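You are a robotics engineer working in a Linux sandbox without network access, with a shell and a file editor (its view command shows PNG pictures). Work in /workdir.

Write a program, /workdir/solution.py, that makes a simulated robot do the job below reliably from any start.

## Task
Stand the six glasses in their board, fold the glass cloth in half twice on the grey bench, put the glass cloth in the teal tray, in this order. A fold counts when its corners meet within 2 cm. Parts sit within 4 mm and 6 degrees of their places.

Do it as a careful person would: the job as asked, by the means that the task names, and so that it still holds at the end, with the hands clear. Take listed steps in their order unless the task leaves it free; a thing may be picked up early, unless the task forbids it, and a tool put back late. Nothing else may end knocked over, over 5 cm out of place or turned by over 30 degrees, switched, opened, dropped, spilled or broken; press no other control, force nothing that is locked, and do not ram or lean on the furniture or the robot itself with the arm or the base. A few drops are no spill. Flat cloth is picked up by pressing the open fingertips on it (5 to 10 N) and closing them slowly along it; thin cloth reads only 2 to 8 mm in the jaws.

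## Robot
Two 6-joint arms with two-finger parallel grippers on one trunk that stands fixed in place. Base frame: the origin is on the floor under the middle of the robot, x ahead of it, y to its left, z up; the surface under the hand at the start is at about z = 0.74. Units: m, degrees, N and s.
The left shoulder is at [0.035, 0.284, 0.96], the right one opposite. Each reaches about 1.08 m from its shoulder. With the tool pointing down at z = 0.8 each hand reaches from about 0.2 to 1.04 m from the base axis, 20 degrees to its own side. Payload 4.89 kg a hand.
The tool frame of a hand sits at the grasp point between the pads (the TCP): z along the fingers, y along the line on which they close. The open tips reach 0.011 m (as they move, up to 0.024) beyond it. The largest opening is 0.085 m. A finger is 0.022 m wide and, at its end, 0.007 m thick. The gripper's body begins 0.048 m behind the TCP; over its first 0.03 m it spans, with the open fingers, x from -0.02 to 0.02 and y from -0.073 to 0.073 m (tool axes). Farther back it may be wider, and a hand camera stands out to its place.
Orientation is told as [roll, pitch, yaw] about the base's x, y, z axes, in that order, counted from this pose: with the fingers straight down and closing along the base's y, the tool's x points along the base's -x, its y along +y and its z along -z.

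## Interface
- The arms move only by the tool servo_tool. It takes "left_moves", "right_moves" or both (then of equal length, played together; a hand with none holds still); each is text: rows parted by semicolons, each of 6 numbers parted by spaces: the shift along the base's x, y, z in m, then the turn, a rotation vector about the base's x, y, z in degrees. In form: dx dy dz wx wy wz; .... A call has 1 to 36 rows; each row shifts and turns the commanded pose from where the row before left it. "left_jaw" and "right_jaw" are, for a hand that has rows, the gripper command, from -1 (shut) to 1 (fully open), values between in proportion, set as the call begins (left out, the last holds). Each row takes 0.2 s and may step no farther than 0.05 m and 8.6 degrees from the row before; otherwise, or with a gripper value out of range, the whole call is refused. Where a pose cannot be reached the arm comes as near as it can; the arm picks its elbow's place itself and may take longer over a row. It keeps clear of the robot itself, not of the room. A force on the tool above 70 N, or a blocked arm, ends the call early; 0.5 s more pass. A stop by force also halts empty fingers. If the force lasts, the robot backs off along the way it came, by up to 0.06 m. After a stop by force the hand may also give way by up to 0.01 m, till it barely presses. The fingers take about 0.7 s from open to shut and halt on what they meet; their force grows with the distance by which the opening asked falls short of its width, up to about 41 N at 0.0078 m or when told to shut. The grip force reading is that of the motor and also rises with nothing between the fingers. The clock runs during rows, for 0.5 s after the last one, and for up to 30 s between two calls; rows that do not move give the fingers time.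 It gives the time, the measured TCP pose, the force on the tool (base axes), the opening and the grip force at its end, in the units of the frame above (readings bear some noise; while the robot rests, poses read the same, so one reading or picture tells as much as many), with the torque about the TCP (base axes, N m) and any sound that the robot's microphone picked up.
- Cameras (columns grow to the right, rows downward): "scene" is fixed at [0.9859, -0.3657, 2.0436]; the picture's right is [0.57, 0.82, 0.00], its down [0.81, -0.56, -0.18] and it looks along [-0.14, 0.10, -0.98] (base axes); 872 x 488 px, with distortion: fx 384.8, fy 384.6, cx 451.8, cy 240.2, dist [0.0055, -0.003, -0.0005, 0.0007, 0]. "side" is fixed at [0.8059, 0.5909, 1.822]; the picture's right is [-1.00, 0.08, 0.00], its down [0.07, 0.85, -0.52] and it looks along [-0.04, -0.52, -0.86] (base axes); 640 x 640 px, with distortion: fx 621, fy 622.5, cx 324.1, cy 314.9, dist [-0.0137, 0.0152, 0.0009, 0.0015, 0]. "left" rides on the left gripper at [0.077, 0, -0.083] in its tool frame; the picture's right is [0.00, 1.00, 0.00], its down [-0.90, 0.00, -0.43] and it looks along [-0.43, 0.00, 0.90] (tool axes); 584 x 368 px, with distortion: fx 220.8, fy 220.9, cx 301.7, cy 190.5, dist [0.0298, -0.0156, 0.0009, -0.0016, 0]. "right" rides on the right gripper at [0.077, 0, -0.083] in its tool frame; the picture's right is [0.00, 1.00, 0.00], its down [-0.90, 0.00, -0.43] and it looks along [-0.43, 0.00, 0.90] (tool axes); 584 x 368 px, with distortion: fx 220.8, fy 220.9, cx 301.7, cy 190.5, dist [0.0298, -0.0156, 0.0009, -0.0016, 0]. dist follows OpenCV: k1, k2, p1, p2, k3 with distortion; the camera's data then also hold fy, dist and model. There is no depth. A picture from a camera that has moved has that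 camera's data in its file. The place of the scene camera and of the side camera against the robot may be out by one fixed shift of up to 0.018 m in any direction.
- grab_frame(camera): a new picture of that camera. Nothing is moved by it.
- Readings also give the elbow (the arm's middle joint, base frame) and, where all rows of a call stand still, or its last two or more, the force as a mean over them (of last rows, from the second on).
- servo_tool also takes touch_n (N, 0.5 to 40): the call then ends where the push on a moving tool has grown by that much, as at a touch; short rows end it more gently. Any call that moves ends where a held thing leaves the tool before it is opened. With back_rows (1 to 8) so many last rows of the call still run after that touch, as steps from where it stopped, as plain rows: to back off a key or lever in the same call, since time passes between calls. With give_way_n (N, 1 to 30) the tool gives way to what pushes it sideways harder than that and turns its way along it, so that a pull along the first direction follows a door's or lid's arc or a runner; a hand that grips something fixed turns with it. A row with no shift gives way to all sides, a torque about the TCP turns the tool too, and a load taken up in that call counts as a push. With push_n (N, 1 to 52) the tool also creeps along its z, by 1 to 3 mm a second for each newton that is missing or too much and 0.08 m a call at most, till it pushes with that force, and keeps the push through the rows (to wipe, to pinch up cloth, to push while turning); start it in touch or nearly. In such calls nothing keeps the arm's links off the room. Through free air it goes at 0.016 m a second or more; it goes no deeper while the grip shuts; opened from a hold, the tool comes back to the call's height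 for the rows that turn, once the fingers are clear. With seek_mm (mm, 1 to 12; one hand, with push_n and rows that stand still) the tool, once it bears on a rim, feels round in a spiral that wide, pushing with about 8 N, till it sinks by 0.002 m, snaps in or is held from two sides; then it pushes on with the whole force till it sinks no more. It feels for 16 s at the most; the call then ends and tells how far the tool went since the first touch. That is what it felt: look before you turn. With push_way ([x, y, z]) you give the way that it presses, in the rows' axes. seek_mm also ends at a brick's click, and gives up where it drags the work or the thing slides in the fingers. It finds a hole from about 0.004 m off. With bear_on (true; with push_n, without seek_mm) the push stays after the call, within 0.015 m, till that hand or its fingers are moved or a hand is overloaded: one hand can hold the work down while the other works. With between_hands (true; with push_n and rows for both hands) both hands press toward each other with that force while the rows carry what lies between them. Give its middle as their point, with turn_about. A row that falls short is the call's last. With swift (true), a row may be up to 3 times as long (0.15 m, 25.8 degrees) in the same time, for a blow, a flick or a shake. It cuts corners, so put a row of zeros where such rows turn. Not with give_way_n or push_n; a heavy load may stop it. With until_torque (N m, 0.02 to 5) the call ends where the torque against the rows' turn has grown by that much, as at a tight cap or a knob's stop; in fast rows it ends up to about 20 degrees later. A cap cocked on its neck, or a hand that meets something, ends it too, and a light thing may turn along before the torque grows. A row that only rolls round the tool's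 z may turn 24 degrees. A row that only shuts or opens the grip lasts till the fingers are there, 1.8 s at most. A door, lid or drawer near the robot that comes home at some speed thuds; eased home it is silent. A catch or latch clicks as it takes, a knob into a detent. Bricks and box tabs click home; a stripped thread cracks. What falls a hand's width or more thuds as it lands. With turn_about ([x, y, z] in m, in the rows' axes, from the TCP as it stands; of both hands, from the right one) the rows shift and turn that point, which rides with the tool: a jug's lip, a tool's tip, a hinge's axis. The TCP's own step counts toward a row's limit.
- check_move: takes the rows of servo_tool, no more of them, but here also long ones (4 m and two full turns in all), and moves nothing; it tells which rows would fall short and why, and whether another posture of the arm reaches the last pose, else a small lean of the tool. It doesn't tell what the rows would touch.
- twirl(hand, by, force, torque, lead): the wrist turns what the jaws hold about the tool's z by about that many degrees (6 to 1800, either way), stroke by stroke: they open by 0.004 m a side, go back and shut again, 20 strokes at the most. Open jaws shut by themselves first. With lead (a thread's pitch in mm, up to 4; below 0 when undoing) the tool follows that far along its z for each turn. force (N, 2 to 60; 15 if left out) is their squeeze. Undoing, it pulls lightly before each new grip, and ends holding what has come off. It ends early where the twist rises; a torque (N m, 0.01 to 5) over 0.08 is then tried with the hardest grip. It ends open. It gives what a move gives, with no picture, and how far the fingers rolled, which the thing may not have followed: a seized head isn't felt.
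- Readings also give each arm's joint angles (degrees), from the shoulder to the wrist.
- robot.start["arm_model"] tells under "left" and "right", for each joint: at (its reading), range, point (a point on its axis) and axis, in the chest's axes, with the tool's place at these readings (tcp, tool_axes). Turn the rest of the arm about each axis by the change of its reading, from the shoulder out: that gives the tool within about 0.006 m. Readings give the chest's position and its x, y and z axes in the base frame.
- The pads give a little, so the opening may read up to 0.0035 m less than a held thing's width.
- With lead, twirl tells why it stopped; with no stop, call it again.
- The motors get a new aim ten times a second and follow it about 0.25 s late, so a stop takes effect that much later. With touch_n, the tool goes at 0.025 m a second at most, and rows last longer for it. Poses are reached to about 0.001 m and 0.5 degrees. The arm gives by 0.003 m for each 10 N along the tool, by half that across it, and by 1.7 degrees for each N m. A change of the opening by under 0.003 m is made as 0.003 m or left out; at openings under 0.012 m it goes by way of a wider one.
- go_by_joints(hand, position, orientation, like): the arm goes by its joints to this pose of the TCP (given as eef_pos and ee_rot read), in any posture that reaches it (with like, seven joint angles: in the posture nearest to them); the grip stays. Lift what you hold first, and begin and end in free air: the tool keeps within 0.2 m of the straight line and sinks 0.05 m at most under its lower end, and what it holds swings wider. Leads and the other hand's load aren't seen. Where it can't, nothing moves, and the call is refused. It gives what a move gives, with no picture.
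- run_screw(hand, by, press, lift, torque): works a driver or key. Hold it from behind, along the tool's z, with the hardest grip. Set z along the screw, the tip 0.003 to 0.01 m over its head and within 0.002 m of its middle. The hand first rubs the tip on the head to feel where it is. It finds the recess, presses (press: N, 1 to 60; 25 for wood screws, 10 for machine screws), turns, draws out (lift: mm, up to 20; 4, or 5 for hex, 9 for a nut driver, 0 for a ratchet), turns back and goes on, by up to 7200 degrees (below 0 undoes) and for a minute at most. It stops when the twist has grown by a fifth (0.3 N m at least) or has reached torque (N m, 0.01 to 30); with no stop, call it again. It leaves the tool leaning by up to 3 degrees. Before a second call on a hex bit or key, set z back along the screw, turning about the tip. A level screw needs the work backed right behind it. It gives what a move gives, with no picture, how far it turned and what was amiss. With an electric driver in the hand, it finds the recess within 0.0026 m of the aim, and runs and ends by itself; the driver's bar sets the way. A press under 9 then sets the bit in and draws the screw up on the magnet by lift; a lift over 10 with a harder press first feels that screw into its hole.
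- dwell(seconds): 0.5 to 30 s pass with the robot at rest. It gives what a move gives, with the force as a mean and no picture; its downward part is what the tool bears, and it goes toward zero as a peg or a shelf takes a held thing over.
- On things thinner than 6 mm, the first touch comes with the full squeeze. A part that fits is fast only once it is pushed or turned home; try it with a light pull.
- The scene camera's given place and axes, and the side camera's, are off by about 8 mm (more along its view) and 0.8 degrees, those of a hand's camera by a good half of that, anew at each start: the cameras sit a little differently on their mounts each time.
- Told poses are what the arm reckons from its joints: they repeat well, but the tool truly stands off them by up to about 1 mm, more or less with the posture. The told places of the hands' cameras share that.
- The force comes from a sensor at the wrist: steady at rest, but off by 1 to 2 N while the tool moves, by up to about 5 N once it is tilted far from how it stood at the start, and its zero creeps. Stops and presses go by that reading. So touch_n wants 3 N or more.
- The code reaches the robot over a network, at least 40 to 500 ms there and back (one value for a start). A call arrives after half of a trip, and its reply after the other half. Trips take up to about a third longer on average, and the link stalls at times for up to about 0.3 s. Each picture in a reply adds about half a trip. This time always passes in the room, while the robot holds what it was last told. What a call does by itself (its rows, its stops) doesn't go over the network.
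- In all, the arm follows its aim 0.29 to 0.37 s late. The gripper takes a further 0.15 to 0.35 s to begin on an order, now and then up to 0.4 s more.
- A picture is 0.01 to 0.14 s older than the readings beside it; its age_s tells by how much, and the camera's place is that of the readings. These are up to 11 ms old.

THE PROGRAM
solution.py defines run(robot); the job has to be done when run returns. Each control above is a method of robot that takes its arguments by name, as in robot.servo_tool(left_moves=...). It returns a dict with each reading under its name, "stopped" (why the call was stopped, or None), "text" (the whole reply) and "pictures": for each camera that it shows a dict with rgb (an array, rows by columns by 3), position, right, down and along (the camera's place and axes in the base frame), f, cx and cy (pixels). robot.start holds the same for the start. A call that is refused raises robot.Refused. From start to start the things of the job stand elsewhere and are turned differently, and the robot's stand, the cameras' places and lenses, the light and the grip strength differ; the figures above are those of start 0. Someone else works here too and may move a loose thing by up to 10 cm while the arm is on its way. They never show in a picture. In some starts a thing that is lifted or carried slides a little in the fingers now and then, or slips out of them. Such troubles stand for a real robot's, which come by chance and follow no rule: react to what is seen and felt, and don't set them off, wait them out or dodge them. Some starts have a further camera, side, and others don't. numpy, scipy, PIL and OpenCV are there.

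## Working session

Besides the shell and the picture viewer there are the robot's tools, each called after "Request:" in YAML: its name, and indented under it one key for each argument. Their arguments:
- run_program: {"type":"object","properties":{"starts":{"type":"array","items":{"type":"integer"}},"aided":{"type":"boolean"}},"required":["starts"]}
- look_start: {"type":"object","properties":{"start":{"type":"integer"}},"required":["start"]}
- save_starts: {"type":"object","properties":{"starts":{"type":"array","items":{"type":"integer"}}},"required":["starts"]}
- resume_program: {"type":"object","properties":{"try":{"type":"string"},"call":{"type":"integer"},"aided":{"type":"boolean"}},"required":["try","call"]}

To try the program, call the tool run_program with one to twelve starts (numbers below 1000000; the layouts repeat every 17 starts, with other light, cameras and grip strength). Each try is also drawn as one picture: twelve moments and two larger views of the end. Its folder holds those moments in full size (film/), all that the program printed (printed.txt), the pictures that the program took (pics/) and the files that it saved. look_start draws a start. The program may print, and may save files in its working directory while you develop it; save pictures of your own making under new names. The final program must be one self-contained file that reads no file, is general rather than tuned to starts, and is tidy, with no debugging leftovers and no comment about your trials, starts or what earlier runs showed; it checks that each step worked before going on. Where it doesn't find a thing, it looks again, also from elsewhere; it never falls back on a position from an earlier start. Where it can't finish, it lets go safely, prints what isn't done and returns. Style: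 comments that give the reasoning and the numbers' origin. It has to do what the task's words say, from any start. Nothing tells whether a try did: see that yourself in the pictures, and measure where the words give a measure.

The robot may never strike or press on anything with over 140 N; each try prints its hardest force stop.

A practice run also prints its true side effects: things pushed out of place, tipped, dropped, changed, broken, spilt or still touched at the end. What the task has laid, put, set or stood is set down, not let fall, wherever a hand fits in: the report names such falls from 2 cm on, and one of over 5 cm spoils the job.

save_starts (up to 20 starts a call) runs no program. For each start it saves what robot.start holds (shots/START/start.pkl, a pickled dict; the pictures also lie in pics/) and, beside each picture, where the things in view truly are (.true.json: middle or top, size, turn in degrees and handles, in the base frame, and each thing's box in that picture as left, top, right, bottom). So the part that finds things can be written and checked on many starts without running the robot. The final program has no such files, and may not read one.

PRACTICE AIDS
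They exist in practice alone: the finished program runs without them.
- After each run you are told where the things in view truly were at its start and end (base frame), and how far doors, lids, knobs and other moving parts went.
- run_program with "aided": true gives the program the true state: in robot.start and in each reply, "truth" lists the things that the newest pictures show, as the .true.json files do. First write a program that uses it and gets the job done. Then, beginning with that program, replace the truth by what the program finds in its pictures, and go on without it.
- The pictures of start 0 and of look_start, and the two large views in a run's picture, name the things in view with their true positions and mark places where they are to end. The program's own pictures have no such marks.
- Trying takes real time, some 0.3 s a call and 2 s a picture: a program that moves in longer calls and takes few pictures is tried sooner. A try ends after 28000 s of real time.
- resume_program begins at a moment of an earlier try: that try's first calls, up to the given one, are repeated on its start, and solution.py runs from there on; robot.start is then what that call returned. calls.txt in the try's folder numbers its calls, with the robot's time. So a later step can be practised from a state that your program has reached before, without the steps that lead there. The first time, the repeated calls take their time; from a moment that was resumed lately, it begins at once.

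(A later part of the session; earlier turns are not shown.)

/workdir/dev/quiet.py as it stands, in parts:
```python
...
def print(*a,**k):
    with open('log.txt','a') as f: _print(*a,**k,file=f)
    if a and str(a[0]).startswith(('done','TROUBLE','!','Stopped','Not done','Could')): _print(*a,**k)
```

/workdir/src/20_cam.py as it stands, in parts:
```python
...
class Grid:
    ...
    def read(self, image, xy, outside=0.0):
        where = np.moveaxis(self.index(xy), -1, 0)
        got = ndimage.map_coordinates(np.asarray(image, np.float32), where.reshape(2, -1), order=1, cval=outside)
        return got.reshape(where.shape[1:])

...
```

```bash
cd /workdir; cat src/20_cam.py src/30_bench.py
```

```text
# ---------------------------------------------------------------- the cameras

class View:
    """One picture of a hand's camera, with the camera's place and the picture's colours.

    Colours are told as tints, logarithms of ratios of the channels against those of the bench's grey.
    Shade does not change them: wood reads yellow above 0.6, the cloth about 0.12, a glass about -0.15,
    and the tray reads red far below 0.
    """

    def __init__(self, hand, picture, tool, opening):
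        self.hand, self.tool, self.opening = hand, tool, opening
        self.rgb = cv2.GaussianBlur(np.asarray(picture["rgb"])[..., :3].astype(np.float32), (0, 0), 0.6)
        self.focal = np.array([picture["f"], picture.get("fy", picture["f"])], float)
        self.centre = np.array([picture["cx"], picture["cy"]], float)
        self.dist = np.array(picture.get("dist", np.zeros(5)), float)
        self.told_place = np.array(picture["position"], float)
        told = np.stack([picture["right"], picture["down"], picture["along"]], 1)
        self.told_axes = Rotation.from_matrix(told).as_matrix()
        self.set_mount(np.zeros(6))

    def set_mount(self, mount):
        """Corrects the told place by a shift (m) and a turn (radians) in the camera's axes."""
        self.place = self.told_place + self.told_axes @ mount[:3]
        self.axes = self.told_axes @ Rotation.from_rotvec(mount[3:]).as_matrix()

    def develop(self, grey):
        """Works out the tints, and the pixels that tell something: not black, not the hand's own fingers."""
        balanced = self.rgb / grey
        log = np.log(balanced + 4.0)
        self.yellow = (log[..., 0] + log[..., 1]) / 2 - log[..., 2]
        self.red = log[..., 0] - log[..., 1]
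        self.light = balanced.mean(2) / np.percentile(balanced.mean(2), 75)
        self.unhidden = np.ones(self.light.shape, bool)
        self.unhidden[int(0.89 * len(self.light)):] = False         # the palm fills the lowest tenth
        self.clear = self.unhidden & (cv2.GaussianBlur(self.light, (0, 0), 1.0) > 0.2)
        for box in finger_boxes(self.opening):
            self.hide(self.tool[:3] + np.array(list(itertools.product(*box))) @ axes(self.tool).T)

    def hide(self, vertices, margin=4):
        """Takes the pixels of a convex body, and a margin round it, out of those that count."""
        body = np.zeros(self.light.shape, np.uint8)
        cv2.fillConvexPoly(body, cv2.convexHull(self.project(vertices).astype(np.int32)), 1)
        self.unhidden &= cv2.dilate(body, np.ones((2 * margin + 1,) * 2, np.uint8)) == 0
        self.clear &= self.unhidden

    def project(self, points):
        """Pixels of points; those behind the camera or far outside its field go off the picture."""
        q = (np.asarray(points, float) - self.place) @ self.axes
        depth = np.maximum(q[..., 2], 1e-6)
        x, y = np.clip(q[..., 0] / depth, -9, 9), np.clip(q[..., 1] / depth, -9, 9)
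        r2 = np.minimum(x * x + y * y, 3.0)             # the lens model holds to the picture's corners
        k1, k2, p1, p2, k3 = self.dist
        radial = 1 + r2 * (k1 + r2 * (k2 + r2 * k3))
        pixel = np.stack([x * radial + 2 * p1 * x * y + p2 * (r2 + 2 * x * x),
                          y * radial + p1 * (r2 + 2 * y * y) + 2 * p2 * x * y], -1) * self.focal + self.centre
        return np.where(q[..., 2:] > 1e-3, pixel, -1000.0)

    def shadow(self, points, z=TOP):
        """Where the lines of sight through points meet the level plane at height z."""
        ray = np.asarray(points, float) - self.place
        return self.place[:2] + ray[..., :2] * (z - self.place[2]) / np.minimum(ray[..., 2:], -1e-3)

    @staticmethod
    def sample(image, pixels):
        """Values of an image at pixels; zero off the picture."""
        pixels = np.asarray(pixels, np.float32)
        flat = pixels.reshape(-1, 2)
        count = len(flat)
        flat = np.vstack([flat, np.zeros((1024 - count % 1024, 2), np.float32)]).reshape(-1, 1024, 2)
        got = cv2.remap(np.asarray(image, np.float32), flat, None, cv2.INTER_LINEAR)
        return got.reshape((-1,) + image.shape[2:])[:count].reshape(pixels.shape[:-1] + image.shape[2:])


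class Grid:
    """Square cells on a level plane; a map on it has x down its rows and y along its columns."""

    def __init__(self, low, high, cell):
        self.low, self.cell = np.array(low, float), cell
        self.shape = tuple(np.ceil((np.array(high) - self.low) / cell).astype(int))
        self.xy = np.moveaxis(np.indices(self.shape), 0, -1) * cell + self.low

    def index(self, xy):
        return (np.asarray(xy)[..., :2] - self.low) / self.cell

    def read(self, image, xy, outside=0.0):
        where = np.moveaxis(self.index(xy), -1, 0)
        got = ndimage.map_coordinates(np.asarray(image, np.float32), where.reshape(2, -1), order=1, cval=outside)
        return got.reshape(where.shape[1:])

    def peak(self, image):
        return self.xy[np.unravel_index(np.argmax(image), self.shape)]

    def fill(self, polygon):
        mask = np.zeros(self.shape, np.uint8)
        cv2.fillPoly(mask, [np.round(self.index(polygon)[:, ::-1] * 16).astype(np.int32)], 1, shift=4)
        return mask.astype(bool)

    def depth(self, mask):
        """The distance to a mask's border: above zero inside it, below zero outside."""
        if mask.all() or not mask.any():
            return np.where(mask, 1.0, -1.0)
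        return (ndimage.distance_transform_edt(mask) - ndimage.distance_transform_edt(~mask)) * self.cell

    def mosaic(self, views, image_of, z, valid_of=lambda view: view.clear):
        """The mean of the views' images on the plane at height z, and the cells that any of them saw."""
        total, weight = np.zeros(self.shape), np.zeros(self.shape)
        points = at(self.xy, z)
        for view in views:
            pixels = view.project(points)
            # A view counts by the pixels that it spends on a cell.
            share = (view.sample(valid_of(view), pixels) > 0.99) / np.linalg.norm(points - view.place, axis=2) ** 3
            total += share * view.sample(image_of(view), pixels)
            weight += share
        return total / np.maximum(weight, 1e-9), weight > 0


class Eyes:
    """Takes the pictures, and keeps each camera's mount and the colour that it gives the bench."""

    # The middle of what the fingers leave free lies 10 degrees from the tool's axis.
    SIGHT = np.array([-math.sin(math.radians(10)), 0.0, math.cos(math.radians(10))])

    def __init__(self, arms):
        self.arms = arms
        self.mount = {h: np.zeros(6) for h in HANDS}
        self.grey = {}

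    def look(self, hand):
        picture = self.arms.robot.grab_frame(camera=hand)["pictures"][hand]
        view = View(hand, picture, self.arms.measured(hand), self.arms.width(hand))
        view.set_mount(self.mount[hand])
        if hand not in self.grey:
            # The bench fills most of what lies before the robot, so the median is its colour.
            pixels = view.project(at(Grid((0.6, -0.4), (1.05, 0.4), 0.005).xy, TOP))
            rgb = view.sample(view.rgb, pixels).reshape(-1, 3)
            rgb = rgb[rgb.mean(1) > 0.5 * np.percentile(rgb.mean(1), 90)]
            self.grey[hand] = np.median(rgb / rgb.mean(1, keepdims=True), axis=0).astype(np.float32)
        view.develop(self.grey[hand])
        return view

    def viewpoint(self, hand, target, distance, yaw, slant=(0.0, 0.0)):
        """A pose that shows a point: from straight above, or aslant and from farther where the reach asks it."""
        for farther in np.arange(0.0, 0.5, 0.05):
            p = self.arms.linkage[hand].eased(target, CAMERA + (distance + farther) * self.SIGHT, yaw,
                                              np.asarray(slant) - 10 * heading(yaw), 36)
            if p is not None:
                return p
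        return None

    def look_at(self, hand, target, distance, yaw=None, slant=(0.0, 0.0)):
        """Takes a camera over a point and looks; it keeps to the yaw, or its own, unless another shows it better."""
        wanted = self.arms.aim[hand][5] if yaw is None else yaw
        ideal = np.asarray(target) - distance * swing(slant).apply([0.0, 0.0, -1.0])
        poses = [self.viewpoint(hand, target, distance, wanted + turn, slant) for turn in range(-180, 181, 30)]
        poses = [p for p in poses if p is not None]
        if not poses:
            raise Mishap("the %s camera cannot be brought to look at %s" % (hand, np.round(target, 2)))
        per_degree = 0.0002 if yaw is None else 0.002
        best = min(poses, key=lambda p: norm(p[:3] + axes(p) @ CAMERA - ideal) + per_degree * abs(p[5] - wanted))
        self.arms.travel({hand: best}, {hand: OPEN})
        return self.look(hand)


# ---------------------------------------------------------------- fitting a body's outline to pictures

def outline_of(view, vertices):
    """Points on the outline of a convex body in a view: each as a mix of the vertices, its pixel and its normal."""
    flat = view.shadow(vertices)
    hull = cv2.convexHull(flat.astype(np.float32), returnPoints=False)[:, 0]
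    hull = np.append(hull, hull[0])
    lengths = np.concatenate([[0.0], np.cumsum(np.linalg.norm(np.diff(flat[hull], axis=0), axis=1))])
    every = 3.0 * norm(at(flat.mean(0), TOP) - view.place) / view.focal[0]      # about three pixels
    marks = np.interp(np.arange(every / 2, lengths[-1], every), lengths, np.arange(len(hull)))
    side, part = marks.astype(int), (marks % 1)[:, None]
    first, second = np.eye(len(vertices))[hull[side]], np.eye(len(vertices))[hull[side + 1]]
    mix = first * (1 - part) + second * part
    pixels = view.project(mix @ vertices)
    along = view.project((mix + 0.01 * (second - first)) @ vertices) - pixels
    along /= np.maximum(np.linalg.norm(along, axis=1, keepdims=True), 1e-9)
    return mix, pixels, np.stack([-along[:, 1], along[:, 0]], 1)


def best_shift(views, vertices, tint_of, span):
    """Tries a body all over a square of the plane; gives how well its outline fits at best, and the shift."""
    shifts = at(Grid((-span, -span), (span + 0.001, span + 0.001), 0.004).xy.reshape(-1, 2), 0.0)
    total, count = np.zeros(len(shifts)), 10.0
    for view in views:
        mix, _, normals = outline_of(view, vertices)
        pixels = view.project(mix @ vertices + shifts[:, None])
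        probes = np.stack([pixels - 2.5 * normals, pixels + 2.5 * normals])
        inner, outer = view.sample(cv2.GaussianBlur(tint_of(view), (0, 0), 1.2), probes)
        valid = view.sample(view.clear, probes).min(0) > 0.99
        total += np.sum(valid * np.clip((inner - outer) / 0.07, -1.0, 1.0), axis=1)
        count += valid.sum(1)
    best = np.argmax(total / count)
    return (total / count)[best], shifts[best]


def outline_steps(view, vertices, tint_of, reach):
    """Looks for the step in tint across the outline of a convex body, up to reach pixels to either side.

    tint_of(view) is higher on the body than round it. It gives, for the points of the outline that the view
    shows: their mix of the vertices, their outward normals, the pixels of the strongest step, and its height.
    """
    mix, pixels, normals = outline_of(view, vertices)
    along = normals[:, ::-1] * [1, -1]
    offsets = np.arange(-reach - 3, reach + 3.01, 0.5)
    probes = (pixels[:, None, None] + offsets[:, None, None] * normals[:, None, None]
              + np.array([-1.5, 0.0, 1.5])[:, None] * along[:, None, None])
    valid = view.sample(view.clear, probes).min(2) > 0.99
    # The slope of a smoothed profile, scaled so that a sharp step gives its height.
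    steps = -2.5 * math.sqrt(2 * math.pi) * ndimage.gaussian_filter1d(
        view.sample(tint_of(view), probes).mean(2), 2.5, axis=1, order=1, mode="nearest")
    valid = ndimage.minimum_filter1d(valid, 11, axis=1)
    best = np.argmax(np.where(valid, steps, -1.0)[:, 6:-6], axis=1) + 6
    rows = np.arange(len(best))
    before, here, after = (steps[rows, best + k] for k in (-1, 0, 1))
    fine = np.clip((after - before) / np.maximum(2 * (2 * here - before - after), 1e-9), -1, 1)
    shown = valid[:, len(offsets) // 2] & (np.abs(normals).sum(1) > 0.5)
    found = pixels + (offsets[best] + 0.5 * fine)[:, None] * normals
    return mix[shown], normals[shown], found[shown], here[shown]


def fit_outline(views, body, guess, spread, tint_of, least_step, reaches):
    """Moves the numbers of body(numbers) -> vertices till its outline lies on the steps in all views.

    spread is how far each number may well be off its guess. It gives the numbers and the share of the
    visible outline that lies on a step; that share is 0 if little of the outline is in view.
    """
    guess, spread = np.asarray(guess, float), np.asarray(spread, float)
    change = np.zeros(len(guess))
    for reach in reaches:
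        found = [outline_steps(view, body(guess + change * spread), tint_of, reach) for view in views]
        strong = np.concatenate([steps for _, _, _, steps in found]) > least_step

        def misses(change):
            vertices = body(guess + change * spread)
            return np.concatenate([np.sum((view.project(mix @ vertices) - pixels) * normals, axis=1)
                                   for view, (mix, normals, pixels, _) in zip(views, found)])

        if strong.sum() < 8:
            return guess, 0.0
        change = least_squares(lambda c: np.r_[misses(c)[strong], 0.5 * c], change, loss="cauchy",
                               f_scale=max(0.6, reach / 4)).x
    return guess + change * spread, float(np.mean(strong & (np.abs(misses(change)) < 1.5)))


# ---------------------------------------------------------------- what is on the bench

def box_vertices(place, size):
    corners = rectangle(place, size)
    return np.vstack([at(corners, TOP), at(corners, TOP + size[2])])


def holes_of(place):
    along = heading(place[2])
    return [place[:2] + HOLE_PITCH * (i * along + j * across(along)) for i in (-1, 0, 1) for j in (-0.5, 0.5)]


def circle(radius):
    return radius * np.array([heading(a) for a in range(0, 360, 12)])


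def wooden(view):
    return view.yellow


def teal(view):
    return -view.red


def glassy(view):
    return -view.yellow


def fit_board(views, guess, reaches=(16, 8, 4, 3)):
    return fit_outline(views, lambda p: box_vertices(p, BOARD), guess, (0.02, 0.02, 8.0), wooden, 0.2, reaches)


def glass_vertices(middle, lean=(0.0, 0.0), part=1.0):
    """A glass, or that part of it next to the rim, as a cone: by its middle and the way its mouth leans."""
    cone = np.vstack([at(circle(RIM_RADIUS), GLASS_HEIGHT / 2),
                      at(circle(RIM_RADIUS + part * (FOOT_RADIUS - RIM_RADIUS)), GLASS_HEIGHT * (0.5 - part))])
    return middle + swing(-np.asarray(lean)).apply(cone)


def fit_rim(views, xy, foot=TOP, span=0.0):
    """A standing glass within span of xy, by its top quarter: lower down the wall mirrors the bench."""
    collar = glass_vertices((0.0, 0.0, foot + GLASS_HEIGHT / 2), part=0.25)
    xy = xy + best_shift(views, collar + at(xy, 0.0), glassy, span)[1][:2]
    return fit_outline(views, lambda p: collar + at(p, 0.0), xy, (0.02, 0.02), glassy, 0.03, (5, 3))


class Bench:
    """Where the bench's edges, the board and the tray are, and maps of what lies between them."""

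    def __init__(self, arms, eyes):
        self.arms, self.eyes = arms, eyes
        self.grid = Grid((0.25, -0.85), (1.35, 0.8), 0.004)
        self.edge = self.left = self.board = self.tray = None

    def survey(self):
        """The first look round: finds the furniture, then how each camera truly sits on its mount."""
        views = []
        for aside in (0.28, 0.18, 0.38):
            views += self.overview(HANDS, aside)
            if self.find_edges(views) and self.find_board(views) and self.find_tray(views):
                break
        else:
            raise Trouble("the bench, the board and the tray were not all found")
        self.arms.park(["left"])
        self.tray = self.calibrate("right", views, self.tray, TRAY, teal, 0.3)
        self.arms.park(["right"])
        self.board = self.calibrate("left", views, self.board, BOARD, wooden, 0.2)
        self.find_edges(views)

    def overview(self, hands, aside=0.28):
        """Pictures from 0.45 m up, each hand over its own half of the bench, near and far."""
        views = []
        for x in (0.57, 0.9):
            self.arms.travel({h: self.eyes.viewpoint(h, (x, aside * SIDE[h], TOP), 0.45, 0.0, (12.0, 0.0))
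                              for h in hands}, {h: OPEN for h in hands})
            views += [self.eyes.look(h) for h in hands]
        return views

    def calibrate(self, hand, overviews, place, size, tint_of, distance):
        """Fits a camera's mount and a box's place together, to views of the box from all round."""
        views = [view for view in overviews if view.hand == hand]

        def body(numbers):
            self.eyes.mount[hand] = numbers[3:]
            for view in views:
                view.set_mount(numbers[3:])
            return box_vertices(numbers[:3], size)

        for _ in range(2):
            for farther, yaw in ((1.0, 80.0), (1.5, 10.0), (1.1, -40.0), (1.0, -110.0)):
                views.append(self.eyes.look_at(hand, at(place, TOP + size[2]), distance * farther, yaw))
            # The description gives a hand's camera 4 to 5 mm and about half a degree of error.
            numbers, share = fit_outline(views, body, np.r_[place, np.zeros(6)],
                                         [0.02, 0.02, 8.0] + [0.004] * 3 + [0.008] * 3, tint_of, 0.2, (16, 8, 4, 3))
            print("calibrated", hand, numbers, share)  # DEV
            if share > 0.7:
                return numbers[:3]
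            views = self.overview([hand])
            place = self.find_rectangle(views, tint_of, size)
            if place is None:
                break
        raise Trouble("the %s camera could not be calibrated" % hand)

    def find_edges(self, views):
        """The bench's near and left edges: where the dark floor ends. The robot stands square to it."""
        light, seen = self.grid.mosaic(views, lambda v: v.light, TOP, lambda v: v.unhidden)
        x, y = self.grid.xy[:, 0, 0], self.grid.xy[0, :, 1]
        seen = ndimage.minimum_filter(seen, 7)

        def strongest(axis, sign, ticks, strip):
            slope = np.where(seen, sign * ndimage.gaussian_filter(light, 1.0, order=(1 - axis, axis)), 0.0)
            profile = np.median(np.compress(strip, slope, 1 - axis), 1 - axis) * (ticks > 0.3) * (ticks < 0.75)
            k = int(np.argmax(profile))
            if profile[k] < 0.015:
                return None
            return float(np.average(ticks[k - 2:k + 3], weights=np.maximum(profile[k - 2:k + 3], 0.0)))

        self.edge = strongest(0, 1, x, np.abs(y) < 0.4) or self.edge
        if self.edge is not None:
            self.left = strongest(1, -1, y, (x > self.edge + 0.05) & (x < self.edge + 0.45)) or self.left
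        return self.edge is not None and self.left is not None

    def top(self, margin=0.008, grid=None):
        """The cells of the bench top, but for a margin along its blurred edges."""
        middle = (self.edge + BENCH[0] / 2, self.left - BENCH[1] / 2, 0.0)
        return (grid or self.grid).fill(rectangle(middle, np.array(BENCH) - 2 * margin))

    def find_rectangle(self, views, tint_of, size):
        """The place of a box that is strongly tinted and has none of that tint round it, or None."""
        evidence, seen = self.grid.mosaic(views, lambda v: np.clip(tint_of(v) / 0.1 - 3, -1, 1), TOP + size[2])
        evidence = np.where(self.top() & seen, evidence, -1.0)
        stamp = Grid((-0.224, -0.224), (0.226, 0.226), self.grid.cell)
        best = (0.0, None)
        for angle in range(-90, 90, 3):
            inside = stamp.fill(rectangle((0, 0, angle), size))
            ring = stamp.fill(rectangle((0, 0, angle), np.array(size) + 0.05)) & ~inside
            score = cv2.filter2D(evidence, -1, (inside / inside.sum() - ring / ring.sum()) / 2)
            if score.max() > best[0]:
                best = (score.max(), np.r_[self.grid.peak(score), angle])
        print("rectangle %.2f" % best[0])  # DEV
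        # 1 is a perfect match; bare bench gives 0, and the board with all its glasses 0.3 to 0.5.
        if best[0] < 0.15:
            return None
        return fit_outline(views, lambda p: box_vertices(p, size), best[1], (0.02, 0.02, 8.0), tint_of, 0.2, (8, 4))[0]

    def find_board(self, views):
        self.board = self.find_rectangle(views, wooden, BOARD)
        return self.board is not None

    def find_tray(self, views):
        self.tray = self.find_rectangle(views, teal, TRAY)
        return self.tray is not None

    def check_tray(self):
        """Looks at the tray again, as it may have been moved."""
        view = self.eyes.look_at("right", at(self.tray, TOP), 0.36, 0.0)
        place, share = fit_outline([view], lambda p: box_vertices(p, TRAY), self.tray, (0.02, 0.02, 8.0), teal, 0.2, (16, 8, 4))
        print("  tray", place - self.tray, share)  # DEV
        if share < 0.6:
            place = self.find_rectangle([view] + self.overview(["right"]), teal, TRAY)
        if place is None:
            raise Trouble("the tray was not found")
        self.tray = place

    def in_tray(self, points):
        """The share of the points that lie within the tray."""
        return np.mean(self.grid.read(self.grid.fill(rectangle(self.tray, TRAY)), points) > 0.5)

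    def glass_spots(self, views):
        """Places on the bench that are bluer than what is round them, as a glass is; the clearest first."""
        def bluish(view):
            return np.clip(-view.yellow, -0.01, 0.1) * (ndimage.minimum_filter(view.red, 7) > -0.25)

        # The tray and the wall behind it are bluish too, so the search ends there.
        tint = self.grid.mosaic(views, bluish, TOP + 0.04)[0] * self.top(0.0) * (self.grid.xy[..., 1] > self.tray[1])
        score = ndimage.gaussian_filter(tint, 2.5) - ndimage.gaussian_filter(tint, 8.0)
        spots = []
        # From straight above a glass scores only about 0.02; bare bench stays under 0.007.
        while score.max() > 0.009 and len(spots) < 12:
            spots.append(self.grid.peak(score))
            score[np.linalg.norm(self.grid.xy - spots[-1], axis=2) < 0.045] = 0.0
        return spots

    def cloth_map(self, views, grid, z, overhang=True):
        """How much each cell looks like cloth (0 to 1), and which cells were seen."""
        def creamy(view):
            # In a shadow the bench is up to 0.06 yellower, being lit by what is round it. Where the picture is burnt
            # out the tint is lost; nothing but the cloth is that light.
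            yellow = view.yellow - 0.06 * np.clip((0.85 - view.light) / 0.3, 0.0, 1.0)
            return np.maximum(np.clip(yellow / 0.115, 0.0, 1.0), (view.rgb.max(2) > 248) & (view.light > 1.2))

        likeness, seen = grid.mosaic(views, creamy, z)
        counts = on_top = self.top(0.008, grid)
        if overhang:
            # Cloth may hang a little over the near edge; the floor that is seen there is mostly dim.
            before = self.top(-0.042, grid) & (grid.xy[..., 0] < self.edge + 0.012)
            counts = on_top | (before & (grid.mosaic(views, lambda view: view.light, z)[0] > 0.7))
        return likeness * counts * ~grid.fill(rectangle(self.board, np.array(BOARD) + 0.03)), seen | ~on_top


def largest_patch(mask):
    labels, count = ndimage.label(mask)
    if not count:
        return mask
    return ndimage.binary_fill_holes(labels == 1 + np.argmax(np.bincount(labels.ravel())[1:]))
```

```bash
cd /workdir; cat src/40_glasses.py
```

```text
# ---------------------------------------------------------------- the glasses

GRASP_OPENING = 0.066       # 10 mm to spare on each side of a rim
RELEASE_OPENING = 0.052     # frees a glass and still fits between its neighbours in the board
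FALLEN_OPENING = 0.06
SEAT = TOP + BOARD[2] - HOLE_DEPTH
# A glass travels round the other glasses instead of over them, so that a slip is a short fall. This
# height still passes over the board if the glass has slid down to the ends of the pads.
CARRY = TOP + 0.046
PITCHES = (0, -8, -16, 16, 24, 32, 40, 46, 50)      # upright if it can be; far holes need the fingers swung outward
LYING = 90 - math.degrees(math.atan2(RIM_RADIUS - FOOT_RADIUS, GLASS_HEIGHT))     # the lean of a fallen glass


def hand_points(opening):
    """The hand as points in the tool's axes: the fingers, the body and the camera."""
    boxes = finger_boxes(opening) + [((-0.02, 0.02), (-0.073, 0.073), (-0.078, -0.048)),
                                     ((-0.04, 0.04), (-0.06, 0.06), (-0.13, -0.078)),
                                     ((0.052, 0.102), (-0.025, 0.025), (-0.11, -0.063))]
    points = []
    for box in boxes:
        step = 0.006 if box[2][1] > 0 else 0.014
        points += itertools.product(*[np.linspace(a, b, math.ceil((b - a) / step) + 1) for a, b in box])
    return np.array(points)


def clearance(p, points, obstacles):
    """Least distance between the hand at a pose and things the size of a glass (x, y, height)."""
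    obstacles = np.reshape(obstacles, (-1, 3))
    obstacles = obstacles[np.linalg.norm(obstacles[:, :2] - p[:2], axis=1) < 0.2]
    world = p[:3] + points @ axes(p).T
    aside = np.linalg.norm(world[:, None, :2] - obstacles[:, :2], axis=2) - RIM_RADIUS
    return float(np.maximum(aside, world[:, None, 2] - obstacles[:, 2]).min(initial=1.0))


def holding(xy, foot, yaw, pitch):
    """The pose that holds an upright glass: its rim 4 mm behind the TCP leaves 26 mm of pad below the rim.

    The hand may be pitched about the line on which the jaws close; above zero the camera is uppermost.
    It then holds the rim nearer the tips, which keeps the fingers' links above the neighbouring glasses.
    """
    rim = (0.0, 0.0, -0.004 + 0.012 * abs(math.sin(math.radians(pitch))))
    return placed(at(xy, foot + GLASS_HEIGHT), rim, yaw, -pitch * heading(yaw))


class Glasses:
    """Stands the glasses in the board with the left hand, on whose side they are."""

    hand = "left"

    def __init__(self, arms, eyes, bench):
        self.arms, self.eyes, self.bench = arms, eyes, bench
        self.linkage = arms.linkage[self.hand]
        self.loose, self.strays, self.filled, self.heap = [], [], set(), None
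        self.misses, self.drawn = [], 0.0

    def stand_all(self):
        """Works on while all goes as planned; after any surprise, and at the end, it looks at everything anew."""
        for round_ in range(16):
            try:
                self.take_stock(round_)
                if len(self.filled) == 6:
                    return
                if self.draw_board_near():
                    continue
                plan = self.plan()
                if plan is None and self.strays:
                    self.right_glass(self.strays[round_ % len(self.strays)])
                while plan is not None and self.stand_one(*plan):
                    plan = self.plan()
            except Mishap as mishap:
                print("!mishap", str(mishap)[:60])  # DEV
                self.put_down()
        raise Trouble("only %d of the six glasses stand in the board" % len(self.filled))

    def take_stock(self, round_):
        """Finds the board, the glasses in it, those on the bench, and those that are neither (strays)."""
        bench, grid = self.bench, self.bench.grid
        for aside in np.roll((0.28, 0.18, 0.38), -round_):
            views = bench.overview([self.hand], aside)
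            if bench.find_board(views):
                break
        else:
            raise Trouble("the board was not found")
        covered = self.read_board(self.eyes.look_at(self.hand, at(bench.board, SEAT + 0.03), 0.25))
        self.heap = largest_patch(bench.cloth_map(views, grid, TOP + 0.015)[0] > 0.5)
        on_board = grid.depth(grid.fill(rectangle(bench.board, BOARD)))
        self.loose, self.strays = [], []
        for view in views:
            self.hide_seated(view)
        found = [(*fit_rim(views, spot, span=0.024), spot) for spot in bench.glass_spots(views)]
        for xy, share, spot in sorted(found, key=lambda f: -f[1]):
            print("  spot", xy, "%.2f" % share, end="")  # DEV
            known = [holes_of(bench.board)[k] for k in self.filled] + self.loose + self.strays
            if len(known) < 6 and share > 0.2 and all(norm(xy - other) > 0.04 for other in known):
                standing = share > 0.55 and grid.read(on_board, xy) < -FOOT_RADIUS and not self.doubted(xy)
                (self.loose if standing else self.strays).append(xy if standing else spot)
        if len(self.filled) + len(self.loose) < 6 and covered is not None:
            self.strays.append(covered)
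        print("\n  stock", self.filled, len(self.loose), self.strays)  # DEV

    def read_board(self, view):
        """Tells from above which holes are filled; gives a place where something else covers the wood, or None."""
        bench, grid = self.bench, self.bench.grid
        bench.board = fit_board([view], bench.board)[0]
        on_board = grid.depth(grid.fill(rectangle(bench.board, BOARD))) > 0.006
        wood = np.percentile(grid.mosaic([view], wooden, TOP + BOARD[2])[0][on_board], 90)
        self.filled = set()
        for k, hole in enumerate(holes_of(bench.board)):
            # A glass's thick foot takes all the tint out of the wood under it; a sheen takes half at the most.
            foot = np.percentile(view.sample(view.yellow, view.project(at(hole + circle(0.006), SEAT + 0.012))), 30)
            xy, share = fit_rim([view], hole, SEAT)
            print("  hole %d %.2f %.2f %.1f" % (k, foot / wood, share, 1000 * norm(xy - hole)), end="")  # DEV
            if share > max(0.3, 1.1 * foot / wood) and norm(xy - hole) < 0.006:
                self.filled.add(k)
        self.hide_seated(view)
        place, share = fit_board([view], bench.board, (4, 3))
        if share > 0.6:
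            bench.board = place
        tint, seen = grid.mosaic([view], wooden, TOP + BOARD[2])
        covered = ndimage.gaussian_filter(1.0 * (tint < 0.4 * wood) * on_board * seen, 2.0)
        print("  covered %.2f share %.2f" % (covered.max(), share))  # DEV
        return grid.peak(covered) if covered.max() > 0.4 else None

    def hide_seated(self, view):
        for k in self.filled:
            view.hide(glass_vertices(at(holes_of(self.bench.board)[k], SEAT + GLASS_HEIGHT / 2)), 2)

    def doubted(self, xy, times=2):
        """True where close looks have failed so many times to find what was expected."""
        return sum(norm(xy - place) < 0.03 for place in self.misses) >= times

    def empty_holes(self):
        """The numbers of the empty holes in the order to fill them.

        The far and the middle ones come first, as the hand is least free there. But a hole may only be
        left till later if the hand still fits between the glasses that will then stand round it.
        """
        holes = holes_of(self.bench.board)
        waiting = sorted(set(range(6)) - self.filled,
                         key=lambda k: norm(holes[k] - self.linkage.base[:2]) - 0.3 * norm(holes[k] - self.bench.board[:2]))

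        def can_wait(k):
            others = [at(holes[j], SEAT + GLASS_HEIGHT) for j in self.filled | set(waiting) if j != k]
            return any(self.yaws(holes[k], SEAT, pitch, others, RELEASE_OPENING) for pitch in PITCHES)

        order = []
        while waiting:
            order.insert(0, next(filter(can_wait, waiting), waiting[0]))
            waiting.remove(order[0])
        return order

    def obstacles(self, but=None):
        """The glasses, and the cloth as discs of their size, each as x, y and height."""
        holes, grid = holes_of(self.bench.board), self.bench.grid
        cloth = grid.xy[::4, ::4][grid.depth(self.heap)[::4, ::4] > RIM_RADIUS]
        return np.vstack([at(cloth, TOP + 0.05)] + [at(holes[k], SEAT + GLASS_HEIGHT) for k in self.filled]
                         + [at(xy, TOP + GLASS_HEIGHT) for xy in self.loose + self.strays if xy is not but])

    def yaws(self, xy, foot, pitch, obstacles, opening):
        """The yaws at which the hand reaches a glass here and clears its neighbours, with the clearance."""
        points, found = hand_points(opening), []
        for yaw in np.arange(-200.0, 185.0, 5.0):
            p = holding(xy, foot, yaw, pitch)
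            if self.linkage.reaches(p) and self.linkage.reaches(raised(p, 0.06)):
                found.append((yaw, clearance(p, points, obstacles)))
        return [(yaw, room) for yaw, room in found if room > 0.002]

    def route(self, start, goal, obstacles):
        """A smooth way for a carried glass: clear of the others, over the bench, little of it over the board."""
        grid = self.bench.grid
        pulls = np.array([r * heading(a) for r in (0.05, 0.13, 0.25) for a in range(0, 360, 24)])
        t = np.linspace(0.0, 1.0, 41)[:, None]
        ways = ((1 - t) ** 3 * start + 3 * t * (1 - t) ** 2 * (start + pulls)[:, None, None]
                + 3 * t ** 2 * (1 - t) * (goal + pulls)[None, :, None] + t ** 3 * goal).reshape(-1, len(t), 2)
        apart = np.linalg.norm(grid.xy[:, :, None] - obstacles[:, :2], axis=3).min(2, initial=1.0)
        # Two rims touch at 0.046 m; the fingertips pass above them.
        cost = (1 + 60 * np.clip(0.085 - apart, 0, 1) + 4 * grid.fill(rectangle(self.bench.board, BOARD))
                + 150 * np.clip(0.05 - grid.depth(self.bench.top()), 0, 1))
        lengths = np.linalg.norm(np.diff(ways, axis=1), axis=2)
        total = np.sum(lengths * grid.read(cost, ways[:, 1:], 99.0), axis=1)
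        ends = min(0.054, grid.read(apart, start) - 0.003)
        total[grid.read(apart, ways).min(1) < ends] = np.inf
        return ways[np.argmin(total)] if np.isfinite(total.min()) else None

    def plan(self):
        """The next glass, its hole, the hand's pitch, and the poses that carry it there; or None."""
        holes = holes_of(self.bench.board)
        for k in self.empty_holes():
            for glass in sorted(self.loose, key=lambda xy: norm(xy - holes[k])):
                obstacles = self.obstacles(but=glass)
                way = self.route(glass, holes[k], obstacles)
                if way is None:
                    continue
                along = np.r_[0.0, np.cumsum(np.linalg.norm(np.diff(way, axis=0), axis=1))]
                for pitch in PITCHES:
                    puts = self.yaws(holes[k], SEAT, pitch, obstacles, RELEASE_OPENING)
                    takes = self.yaws(glass, TOP, pitch, obstacles, GRASP_OPENING) if puts else []
                    # Little turning is good, but a millimetre of room is worth 15 degrees of it.
                    pairs = sorted((abs(put - take) + 0.3 * abs(take - self.arms.aim[self.hand][5])
                                    - 15000 * (min(room, 0.01) + min(more_room, 0.012)), take, put)
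                                   for put, room in puts for take, more_room in takes)
                    for _, take, put in pairs[:30]:
                        poses = [holding(xy, CARRY, take + (put - take) * s, pitch)
                                 for xy, s in zip(way, along / along[-1])]
                        if all(self.linkage.reaches(p, 0.006) for p in poses):
                            return glass, k, pitch, np.array(poses)
        return None

    def stand_one(self, glass, k, pitch, way):
        """Takes one glass to its hole; False after any surprise."""
        arms, hand = self.arms, self.hand
        print("plan", glass, k, pitch, way[0, 5], way[-1, 5])  # DEV
        xy = self.aim_at(glass, way[0, 5], pitch)
        if xy is None:
            self.misses.append(glass)
            return False
        if not self.take(holding(xy, TOP, way[0, 5], pitch)):
            return False
        way[:, :2] += np.linspace(1.0, 0.0, len(way))[:, None] * (xy - glass)
        if arms.go({hand: way}, speed=0.14, ramp=2, wait=1) or not self.holds():
            self.put_down()
            return False
        if not self.insert(k, way[-1, 5], pitch):
            if self.holds():
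                arms.go({hand: way[::-1]}, speed=0.14, ramp=2)
            self.put_down()
            return False
        self.loose = [other for other in self.loose if other is not glass]
        self.filled.add(k)
        return True

    def aim_at(self, glass, yaw, pitch):
        """Comes down over a glass, looking, till two looks agree on where it stands; None if it is not there."""
        xy = glass
        self.arms.travel({self.hand: raised(holding(xy, TOP, yaw, pitch), 0.06)}, {self.hand: GRASP_OPENING})
        for look in range(4):
            seen, share = fit_rim([self.eyes.look(self.hand)], xy, span=0.008)
            print("  rim", 1000 * (seen - xy), "%.2f" % share)  # DEV
            if share < 0.35 or norm(seen - glass) > 0.01:
                break
            if look and norm(seen - xy) < 0.0015:
                return seen
            xy = seen
            # The fingertips stay a centimetre above the rim.
            self.arms.go({self.hand: raised(holding(xy, TOP, yaw, pitch), 0.034)}, speed=0.1, wait=1)
        return None

    def take(self, grasp, opening=GRASP_OPENING):
        """Lowers the open fingers round a glass and grips it."""
        if not self.arms.go({self.hand: grasp}, ramp=0, touch_n=5):
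            self.arms.grip({self.hand: 0.032}, wait=3)      # 8 mm short of the width gives the full grip
            if self.holds():
                return True
        self.leave(opening)
        return False

    def holds(self):
        return 0.036 < self.arms.width(self.hand) < 0.049

    def put_down(self):
        """Lowers what the hand still holds till it touches, and leaves it."""
        if self.holds():
            self.arms.go({self.hand: raised(self.arms.aim[self.hand], -0.12)}, ramp=0, touch_n=4)
        self.leave(RELEASE_OPENING + 0.006 if self.holds() else None)

    def leave(self, opening):
        if opening:
            self.arms.grip({self.hand: opening}, wait=2)
        self.arms.go({self.hand: raised(self.arms.aim[self.hand], 0.06)}, speed=0.12, wait=1)
        self.arms.resync([self.hand])

    def insert(self, k, yaw, pitch):
        """Looks at the board once more and lowers the glass till it touches; lets go if that is the hole's floor."""
        arms, hand = self.arms, self.hand
        view, known = self.eyes.look(hand), holes_of(self.bench.board)[k]
        self.hide_seated(view)
        view.hide(glass_vertices(at(known, CARRY + GLASS_HEIGHT / 2)), 2)
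        place, share = fit_board([view], self.bench.board, (12, 6, 3))
        hole = holes_of(place)[k]
        print("  board", 1000 * (hole - known), "%.2f" % share)  # DEV
        if share < 0.5:
            # The board may have been moved. If two looks from above have since found it here, it is only hidden.
            self.misses.append(known)
            if not self.doubted(known, 3):
                return False
            hole = known
        elif norm(hole - known) < 0.002:
            hole = (hole + known) / 2       # only part of the board is in view, so both looks count
        seated = holding(hole, SEAT, yaw, pitch)
        arms.go({hand: raised(seated, CARRY - SEAT)}, speed=0.05)
        touched = arms.go({hand: raised(seated, -0.006)}, ramp=0, touch_n=4)
        print("  seat %.1f" % (1000 * (arms.aim[hand][2] - seated[2])), bool(touched))  # DEV
        # A glass that stops high has met the board's top or has slid in the fingers: it is taken anew.
        if not self.holds() or arms.aim[hand][2] > seated[2] + HOLE_DEPTH / 2:
            arms.go({hand: raised(seated, CARRY - SEAT)}, speed=0.05)
            return False
        self.leave(RELEASE_OPENING)
        return True

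    def find_fallen(self, spot):
        """The middle of a stray glass and the way its mouth leans, from three views; None if none is there."""
        target = at(spot, TOP + 0.03)
        views = [self.eyes.look_at(self.hand, target, 0.2, None, slant) for slant in ((0, 0), (8, 22), (8, -22))]
        for view in views:
            self.hide_seated(view)
        # The height of its middle and its lean: upright or lying, on the bench or the board, or askew in a hole.
        ways = [(0.03, 0.0), (0.02, LYING)]
        if norm(spot - self.bench.board[:2]) < 0.15:
            ways += [(0.05, 0.0), (0.04, LYING), (0.038, 45.0)]
        seeds = []
        for height, tilt in ways:
            for angle in range(0, 360 if tilt else 1, 15):
                middle, lean = at(spot, TOP + height), tilt * heading(angle)
                score, shift = best_shift(views, glass_vertices(middle, lean), glassy, 0.044)
                seeds.append((score, np.r_[middle + shift, lean]))
        fits = [fit_outline(views, lambda p: glass_vertices(p[:3], p[3:]), seed, (0.01, 0.01, 0.002, 6.0, 6.0),
                            glassy, 0.03, (6, 4, 3)) for _, seed in sorted(seeds, key=lambda s: -s[0])[:8]]
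        numbers, share = max(fits, key=lambda f: f[1])
        print("  fallen", numbers, norm(numbers[3:]), [round(f[1], 2) for f in fits])  # DEV
        return (numbers[:3], numbers[3:]) if share > 0.35 else None

    def right_glass(self, spot):
        """Takes a stray glass across its axis, turns it upright in the air and sets it on a free place."""
        arms, hand = self.arms, self.hand
        found = self.find_fallen(spot)
        self.misses = [place for place in self.misses if norm(place - spot) > 0.05]
        obstacles = self.obstacles(but=spot)
        chosen = found and self.grasp_across(*found, obstacles)
        if not chosen:
            return
        grasp, pitch, last_pitch = chosen
        last = self.free_place(grasp, last_pitch, obstacles)
        print("  grasp", grasp, pitch, last_pitch, last)  # DEV
        if last is None:
            return
        # The pitch changes evenly in the hand's own axes, so that the jaws' line ends level.
        first = shifted(grasp, up=last[2] - grasp[2])
        way = np.linspace(first, last, 12)
        for p, s in zip(way, np.linspace(0.0, 1.0, 12)):
            roll = (1 - s) * (grasp[3:5] @ across(heading(grasp[5])))
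            p[3:5] = roll * across(heading(p[5])) - (pitch + s * (last_pitch - pitch)) * heading(p[5])
        way = [p if self.linkage.reaches(p) else self.linkage.eased(p[:3], (0, 0, 0), p[5], p[3:5]) for p in way]
        arms.travel({hand: raised(grasp, 0.05)}, {hand: FALLEN_OPENING})
        if self.take(grasp, FALLEN_OPENING):
            arms.go({hand: [p for p in way if p is not None]}, speed=0.12, ramp=2)
            self.put_down()

    def grasp_across(self, middle, lean, obstacles):
        """The best pose across a stray glass, its pitch, and the pitch that then stands it up; or None."""
        grid, tilt, points = self.bench.grid, norm(lean), hand_points(FALLEN_OPENING)
        grip = middle + swing(-lean).apply([0.0, 0.0, 0.014])
        on_board = grid.depth(grid.fill(rectangle(self.bench.board, BOARD)))
        options = []
        # With the camera on the side of the mouth (sense 1) more pitch raises the mouth; else less does.
        # The hand may also roll a little round the glass, for reach or for room.
        for sense, pitch, roll, askew in itertools.product((1, -1), (-32, -24, -12, 0, 12, 24, 36, 50),
                                                           (0, -8, 8, -16, 16), (0, -12, 12)):
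            yaw = nearest_turn(bearing(-sense * lean) + askew, bearing(self.linkage.outward(grip)))
            grasp = placed(grip, (0, 0, 0.014), yaw, roll * across(heading(yaw)) - pitch * heading(yaw))
            if not (self.linkage.reaches(grasp) and self.linkage.reaches(raised(grasp, 0.08), 0.0)):
                continue
            world = grasp[:3] + points @ axes(grasp).T
            floor = TOP + BOARD[2] * (grid.read(on_board, world) > -0.004)
            if clearance(grasp, points, obstacles) > 0.002 and np.min(world[:, 2] - floor) > 0.003:
                last_pitch = float(np.clip(pitch + sense * tilt, -28, 50))
                left_over = tilt - abs(last_pitch - pitch)
                # A glass that leans by less than 15 degrees settles on its foot. One that cannot be turned
                # so far from here is only laid where there is room for another go.
                options.append((left_over + 100 * (left_over > 15) + 0.1 * abs(pitch) + 0.2 * (abs(askew) + abs(roll)),
                                grasp, pitch, last_pitch if left_over <= 15 else pitch))
        return min(options, key=lambda o: o[0])[1:] if options else None

    def free_place(self, grasp, pitch, obstacles):
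        """A pose with this pitch 0.1 m over a free and handy place of the bench, or None."""
        grid, points = self.bench.grid, hand_points(GRASP_OPENING)
        room = np.minimum.reduce([np.linalg.norm(grid.xy[:, :, None] - obstacles[:, :2], axis=3).min(2, initial=1.0),
                                  grid.depth(self.bench.top()) + 0.01,
                                  0.02 - grid.depth(grid.fill(rectangle(self.bench.board, BOARD)))])
        handy = np.linalg.norm(grid.xy - self.linkage.base[:2], axis=2) < 0.78
        free = grid.peak(np.minimum(room, 0.13) - 0.15 * np.linalg.norm(grid.xy - grasp[:2], axis=2) + handy)
        poses = [placed(at(free, TOP + 0.1), (0, 0, 0.014), yaw, -pitch * heading(yaw)) for yaw in range(-160, 161, 20)]
        poses = [p for p in poses if self.linkage.reaches(p) and self.linkage.reaches(raised(p, -0.07))]
        return max(poses, default=None,
                   key=lambda p: min(clearance(raised(p, -0.07), points, obstacles), 0.02) - 1e-5 * abs(p[5] - grasp[5]))

    def draw_board_near(self):
        """If a hole is out of reach, draws the board nearer by a hole, as little as will do; True if it did."""
        arms, hand, board = self.arms, self.hand, self.bench.board
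        holes = [holes_of(board)[k] for k in self.empty_holes()]
        farthest = max(holes, key=lambda h: norm(h - self.linkage.base[:2]))
        handle = min(holes, key=lambda h: unit(h - board[:2]) @ self.linkage.outward(board))
        way = unit(handle - board[:2])
        for pull in np.arange(0.0, 0.046 - self.drawn, 0.005):
            if self.yaws(farthest + pull * way, SEAT, 50 if self.drawn else 46, [], RELEASE_OPENING):
                break
        else:
            raise Trouble("the far holes of the board are out of reach")
        if pull == 0:
            return False
        pull += 0.004
        # The shut fingertips (22 mm by 16) go 7 mm into the hole (39 mm), and have 8 mm of play to its wall.
        yaw = nearest_turn(bearing(way) + 90, 0.0, 180.0)
        inside = self.linkage.eased(at(handle, TOP + BOARD[2] + 0.03), (0, 0, tip_reach(0)), yaw)
        arms.travel({hand: inside}, {hand: 0.0})
        if not arms.go({hand: raised(inside, -0.035)}, ramp=0, touch_n=5):
            arms.go({hand: shifted(arms.aim[hand], (pull + 0.008) * way)}, speed=0.03)
            arms.go({hand: shifted(arms.aim[hand], -0.008 * way)}, speed=0.03)
            self.drawn += pull
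        self.leave(None)
        return True
```

```bash
cd /workdir; cat > dev/acc.py <<'P'
import re,glob,sys,numpy as np
rows=[]
for d in sorted(glob.glob('/workdir/runs/07[0-9]_*')+glob.glob('/workdir/runs/06[4-9]_*')):
    try: L=open(d+'/log.txt').read().split('\n')
    except: continue
    for i,l in enumerate(L):
        if l.startswith('  packet') and 'beyond' in l:
            m=re.search(r'z\[(.*?)\] 3D (\d+) 2D (\d+) at \[(.*?)\].*top ([\d.]+)',L[i-1])
            if not m: continue
            at=[float(x) for x in m.group(4).split()]
            b=[1000*float(x) for x in re.search(r'beyond \[(.*?)\]',l).group(1).split()]
            o=re.search(r'off \[(.*?)\]',l); o=[1000*float(x) for x in o.group(1).split()] if o else None
            ov=[int(x) for x in re.search(r'\[(.*?)\]',L[i+1]).group(1).split()] if 'oversize' in L[i+1] else [0]
            sd=L[i+2].split() if 'stray' in L[i+2] else None
            kind='bench' if o else ('tray' if at[1]<-0.15 else 'slid')
            if kind!='slid': rows.append((kind,int(m.group(2)),int(m.group(3)),np.round(b),o and np.round(o),max(ov),min(ov),sd and (sd[1],sd[3]),d.split('/')[-1].replace('_start',':')))
for r in sorted(rows,key=lambda r:r[:2]): print(*r)
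P
python3 dev/acc.py | sed -E 's/\. /  /g; s/\.\]/]/g; s/ +/ /g'
```

```text
bench 8 8 [1 0] [4 2] 0 -3 ('0.15', '0.04') 072:105
bench 8 7 [0 0] [-2 0] -4 -6 ('0.06', '0.04') 077:144
bench 8 8 [3 0] [-2 2] 2 -4 ('0.22', '0.08') 077:149
bench 9 9 [0 0] [ 5 -2] 0 -1 ('0.14', '0.04') 077:142
bench 9 7 [1 0] [8 6] -4 -8 ('0.14', '0.08') 077:146
bench 10 9 [6 0] [ 4 12] -3 -6 ('0.15', '0.04') 074:127
bench 10 8 [0 2] [8 1] -2 -4 ('0.20', '0.25') 077:137
bench 11 11 [2 0] [-3 2] -3 -6 ('0.11', '0.05') 074:122
bench 11 10 [2 0] [ 5 -5] -1 -6 ('0.11', '0.05') 076:88
bench 12 10 [0 0] [-8 -9] 15 2 ('0.16', '0.06') 072:109
bench 12 7 [0 0] [-2 4] -6 -8 ('0.08', '0.04') 074:119
bench 13 13 [3 0] [-1 3] 185 -1 None 072:102
bench 13 12 [2 0] [ 7 -2] -1 -6 ('0.18', '0.09') 077:147
bench 13 10 [2 0] [-0 5] -2 -7 ('0.11', '0.04') 077:150
bench 14 9 [2 1] [ 6 -0] -3 -6 ('0.09', '0.05') 066:88
bench 14 12 [1 0] [-1 1] -6 -8 ('0.15', '0.04') 074:124
bench 14 9 [3 2] [4 8] -6 -8 ('0.16', '0.05') 074:131
bench 14 11 [2 1] [ 9 -6] 1 -8 ('0.24', '0.07') 077:137
bench 15 10 [3 0] [4 1] -1 -7 ('0.10', '0.05') 067:88
bench 15 10 [2 1] [6 0] -4 -6 ('0.09', '0.04') 068:88
bench 15 11 [4 0] [2 2] -2 -6 ('0.11', '0.05') 070:88
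bench 15 11 [3 0] [5 1] -3 -6 ('0.07', '0.05') 071:88
bench 15 11 [9 0] [ 3 10] -1 -7 ('0.18', '0.07') 072:115
bench 15 13 [3 0] [-2 6] -4 -8 ('0.13', '0.05') 077:140
bench 16 12 [4 0] [6 2] -6 -8 ('0.10', '0.05') 073:88
bench 17 16 [0 2] [ 9 -6] -1 -4 ('0.12', '0.06') 072:107
bench 17 10 [1 0] [-3 4] 0 -3 ('0.16', '0.06') 072:114
bench 17 13 [4 1] [7 1] -1 -3 ('0.19', '0.08') 077:145
bench 17 12 [9 0] [-5 14] -3 -6 None 077:151
bench 18 11 [5 1] [ 4 11] -1 -4 ('0.13', '0.06') 072:104
bench 19 9 [0 0] [8 1] 3 -1 ('0.24', '0.04') 072:112
bench 20 18 [0 4] [10 -8] 0 -3 ('0.13', '0.05') 074:121
bench 20 19 [0 0] [ 6 -8] 1 -1 ('0.09', '0.05') 074:125
bench 21 16 [0 1] [ 5 -10] 5 0 ('0.05', '0.04') 072:110
bench 21 15 [4 0] [4 6] -4 -15 ('0.12', '0.04') 077:139
bench 22 11 [0 0] [ 3 -8] 3 2 ('0.21', '0.04') 072:112
bench 22 17 [0 2] [ 12 -11] -2 -4 None 074:133
bench 23 18 [2 2] [ 9 -0] 5 0 ('0.36', '0.08') 074:124
bench 23 9 [0 0] [ 4 -4] 0 -3 ('0.08', '0.04') 077:152
bench 25 24 [8 0] [-7 10] -2 -4 ('0.55', '0.34') 075:88
bench 27 22 [8 0] [5 4] 0 -1 ('0.18', '0.05') 072:111
bench 27 17 [4 0] [-3 5] -1 -8 ('0.15', '0.05') 072:118
bench 27 24 [0 0] [ 8 -15] 1 -1 None 074:135
bench 28 27 [14 0] [4 9] 4 0 None 072:107
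bench 28 19 [3 0] [ 5 -5] 4 1 ('0.17', '0.06') 074:133
bench 32 20 [7 0] [6 8] -1 -3 ('0.20', '0.06') 074:129
bench 56 55 [ 0 19] [ 27 -25] -2 -7 None 074:119
tray 6 5 [0 0] None 0 -3 ('0.09', '0.04') 077:142
tray 8 8 [4 0] None -2 -7 ('0.12', '0.06') 077:149
tray 9 6 [0 0] None -7 -18 None 074:119
tray 10 10 [2 0] None -2 -4 ('0.07', '0.05') 077:144
tray 11 9 [3 2] None 0 -3 ('0.07', '0.05') 077:146
tray 11 10 [4 0] None -3 -7 ('0.09', '0.06') 077:150
tray 12 7 [0 0] None -1 -3 ('0.13', '0.07') 072:114
tray 12 10 [2 0] None 0 -8 ('0.08', '0.06') 074:122
tray 12 11 [2 0] None -1 -11 ('0.13', '0.06') 076:88
tray 12 12 [1 0] None -1 -4 ('0.16', '0.06') 077:147
tray 14 13 [0 0] None 6 2 ('0.09', '0.07') 072:105
tray 14 11 [6 5] None 1 -2 ('0.08', '0.06') 077:137
tray 15 9 [4 3] None -2 -7 ('0.16', '0.07') 074:131
tray 16 13 [2 2] None -3 -8 ('0.18', '0.06') 077:145
tray 17 16 [3 0] None -5 -18 ('0.12', '0.07') 072:104
tray 17 16 [0 0] None -7 -14 None 074:124
tray 17 14 [6 2] None 4 -7 ('0.06', '0.05') 077:139
tray 18 16 [4 0] None 0 -3 ('0.11', '0.06') 077:140
tray 19 18 [9 0] None 2 -2 ('0.11', '0.07') 073:88
tray 21 15 [6 0] None 1 -1 ('0.17', '0.06') 072:118
tray 21 17 [0 1] None -6 -10 ('0.11', '0.12') 077:152
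tray 24 23 [1 0] None -7 -16 ('0.10', '0.20') 074:124
tray 25 20 [4 0] None 0 -9 ('0.10', '0.09') 068:88
tray 27 24 [8 0] None 1 -13 ('0.14', '0.05') 072:111
tray 31 29 [0 0] None 5 2 ('0.10', '0.05') 072:112
tray 36 34 [7 6] None 3 -2 ('0.26', '0.09') 072:115
tray 42 40 [6 0] None 2 -5 ('0.11', '0.10') 067:88
tray 42 42 [2 0] None -1 -13 ('0.12', '0.06') 074:127
tray 46 39 [2 0] None -1 -5 ('0.11', '0.10') 066:88
```

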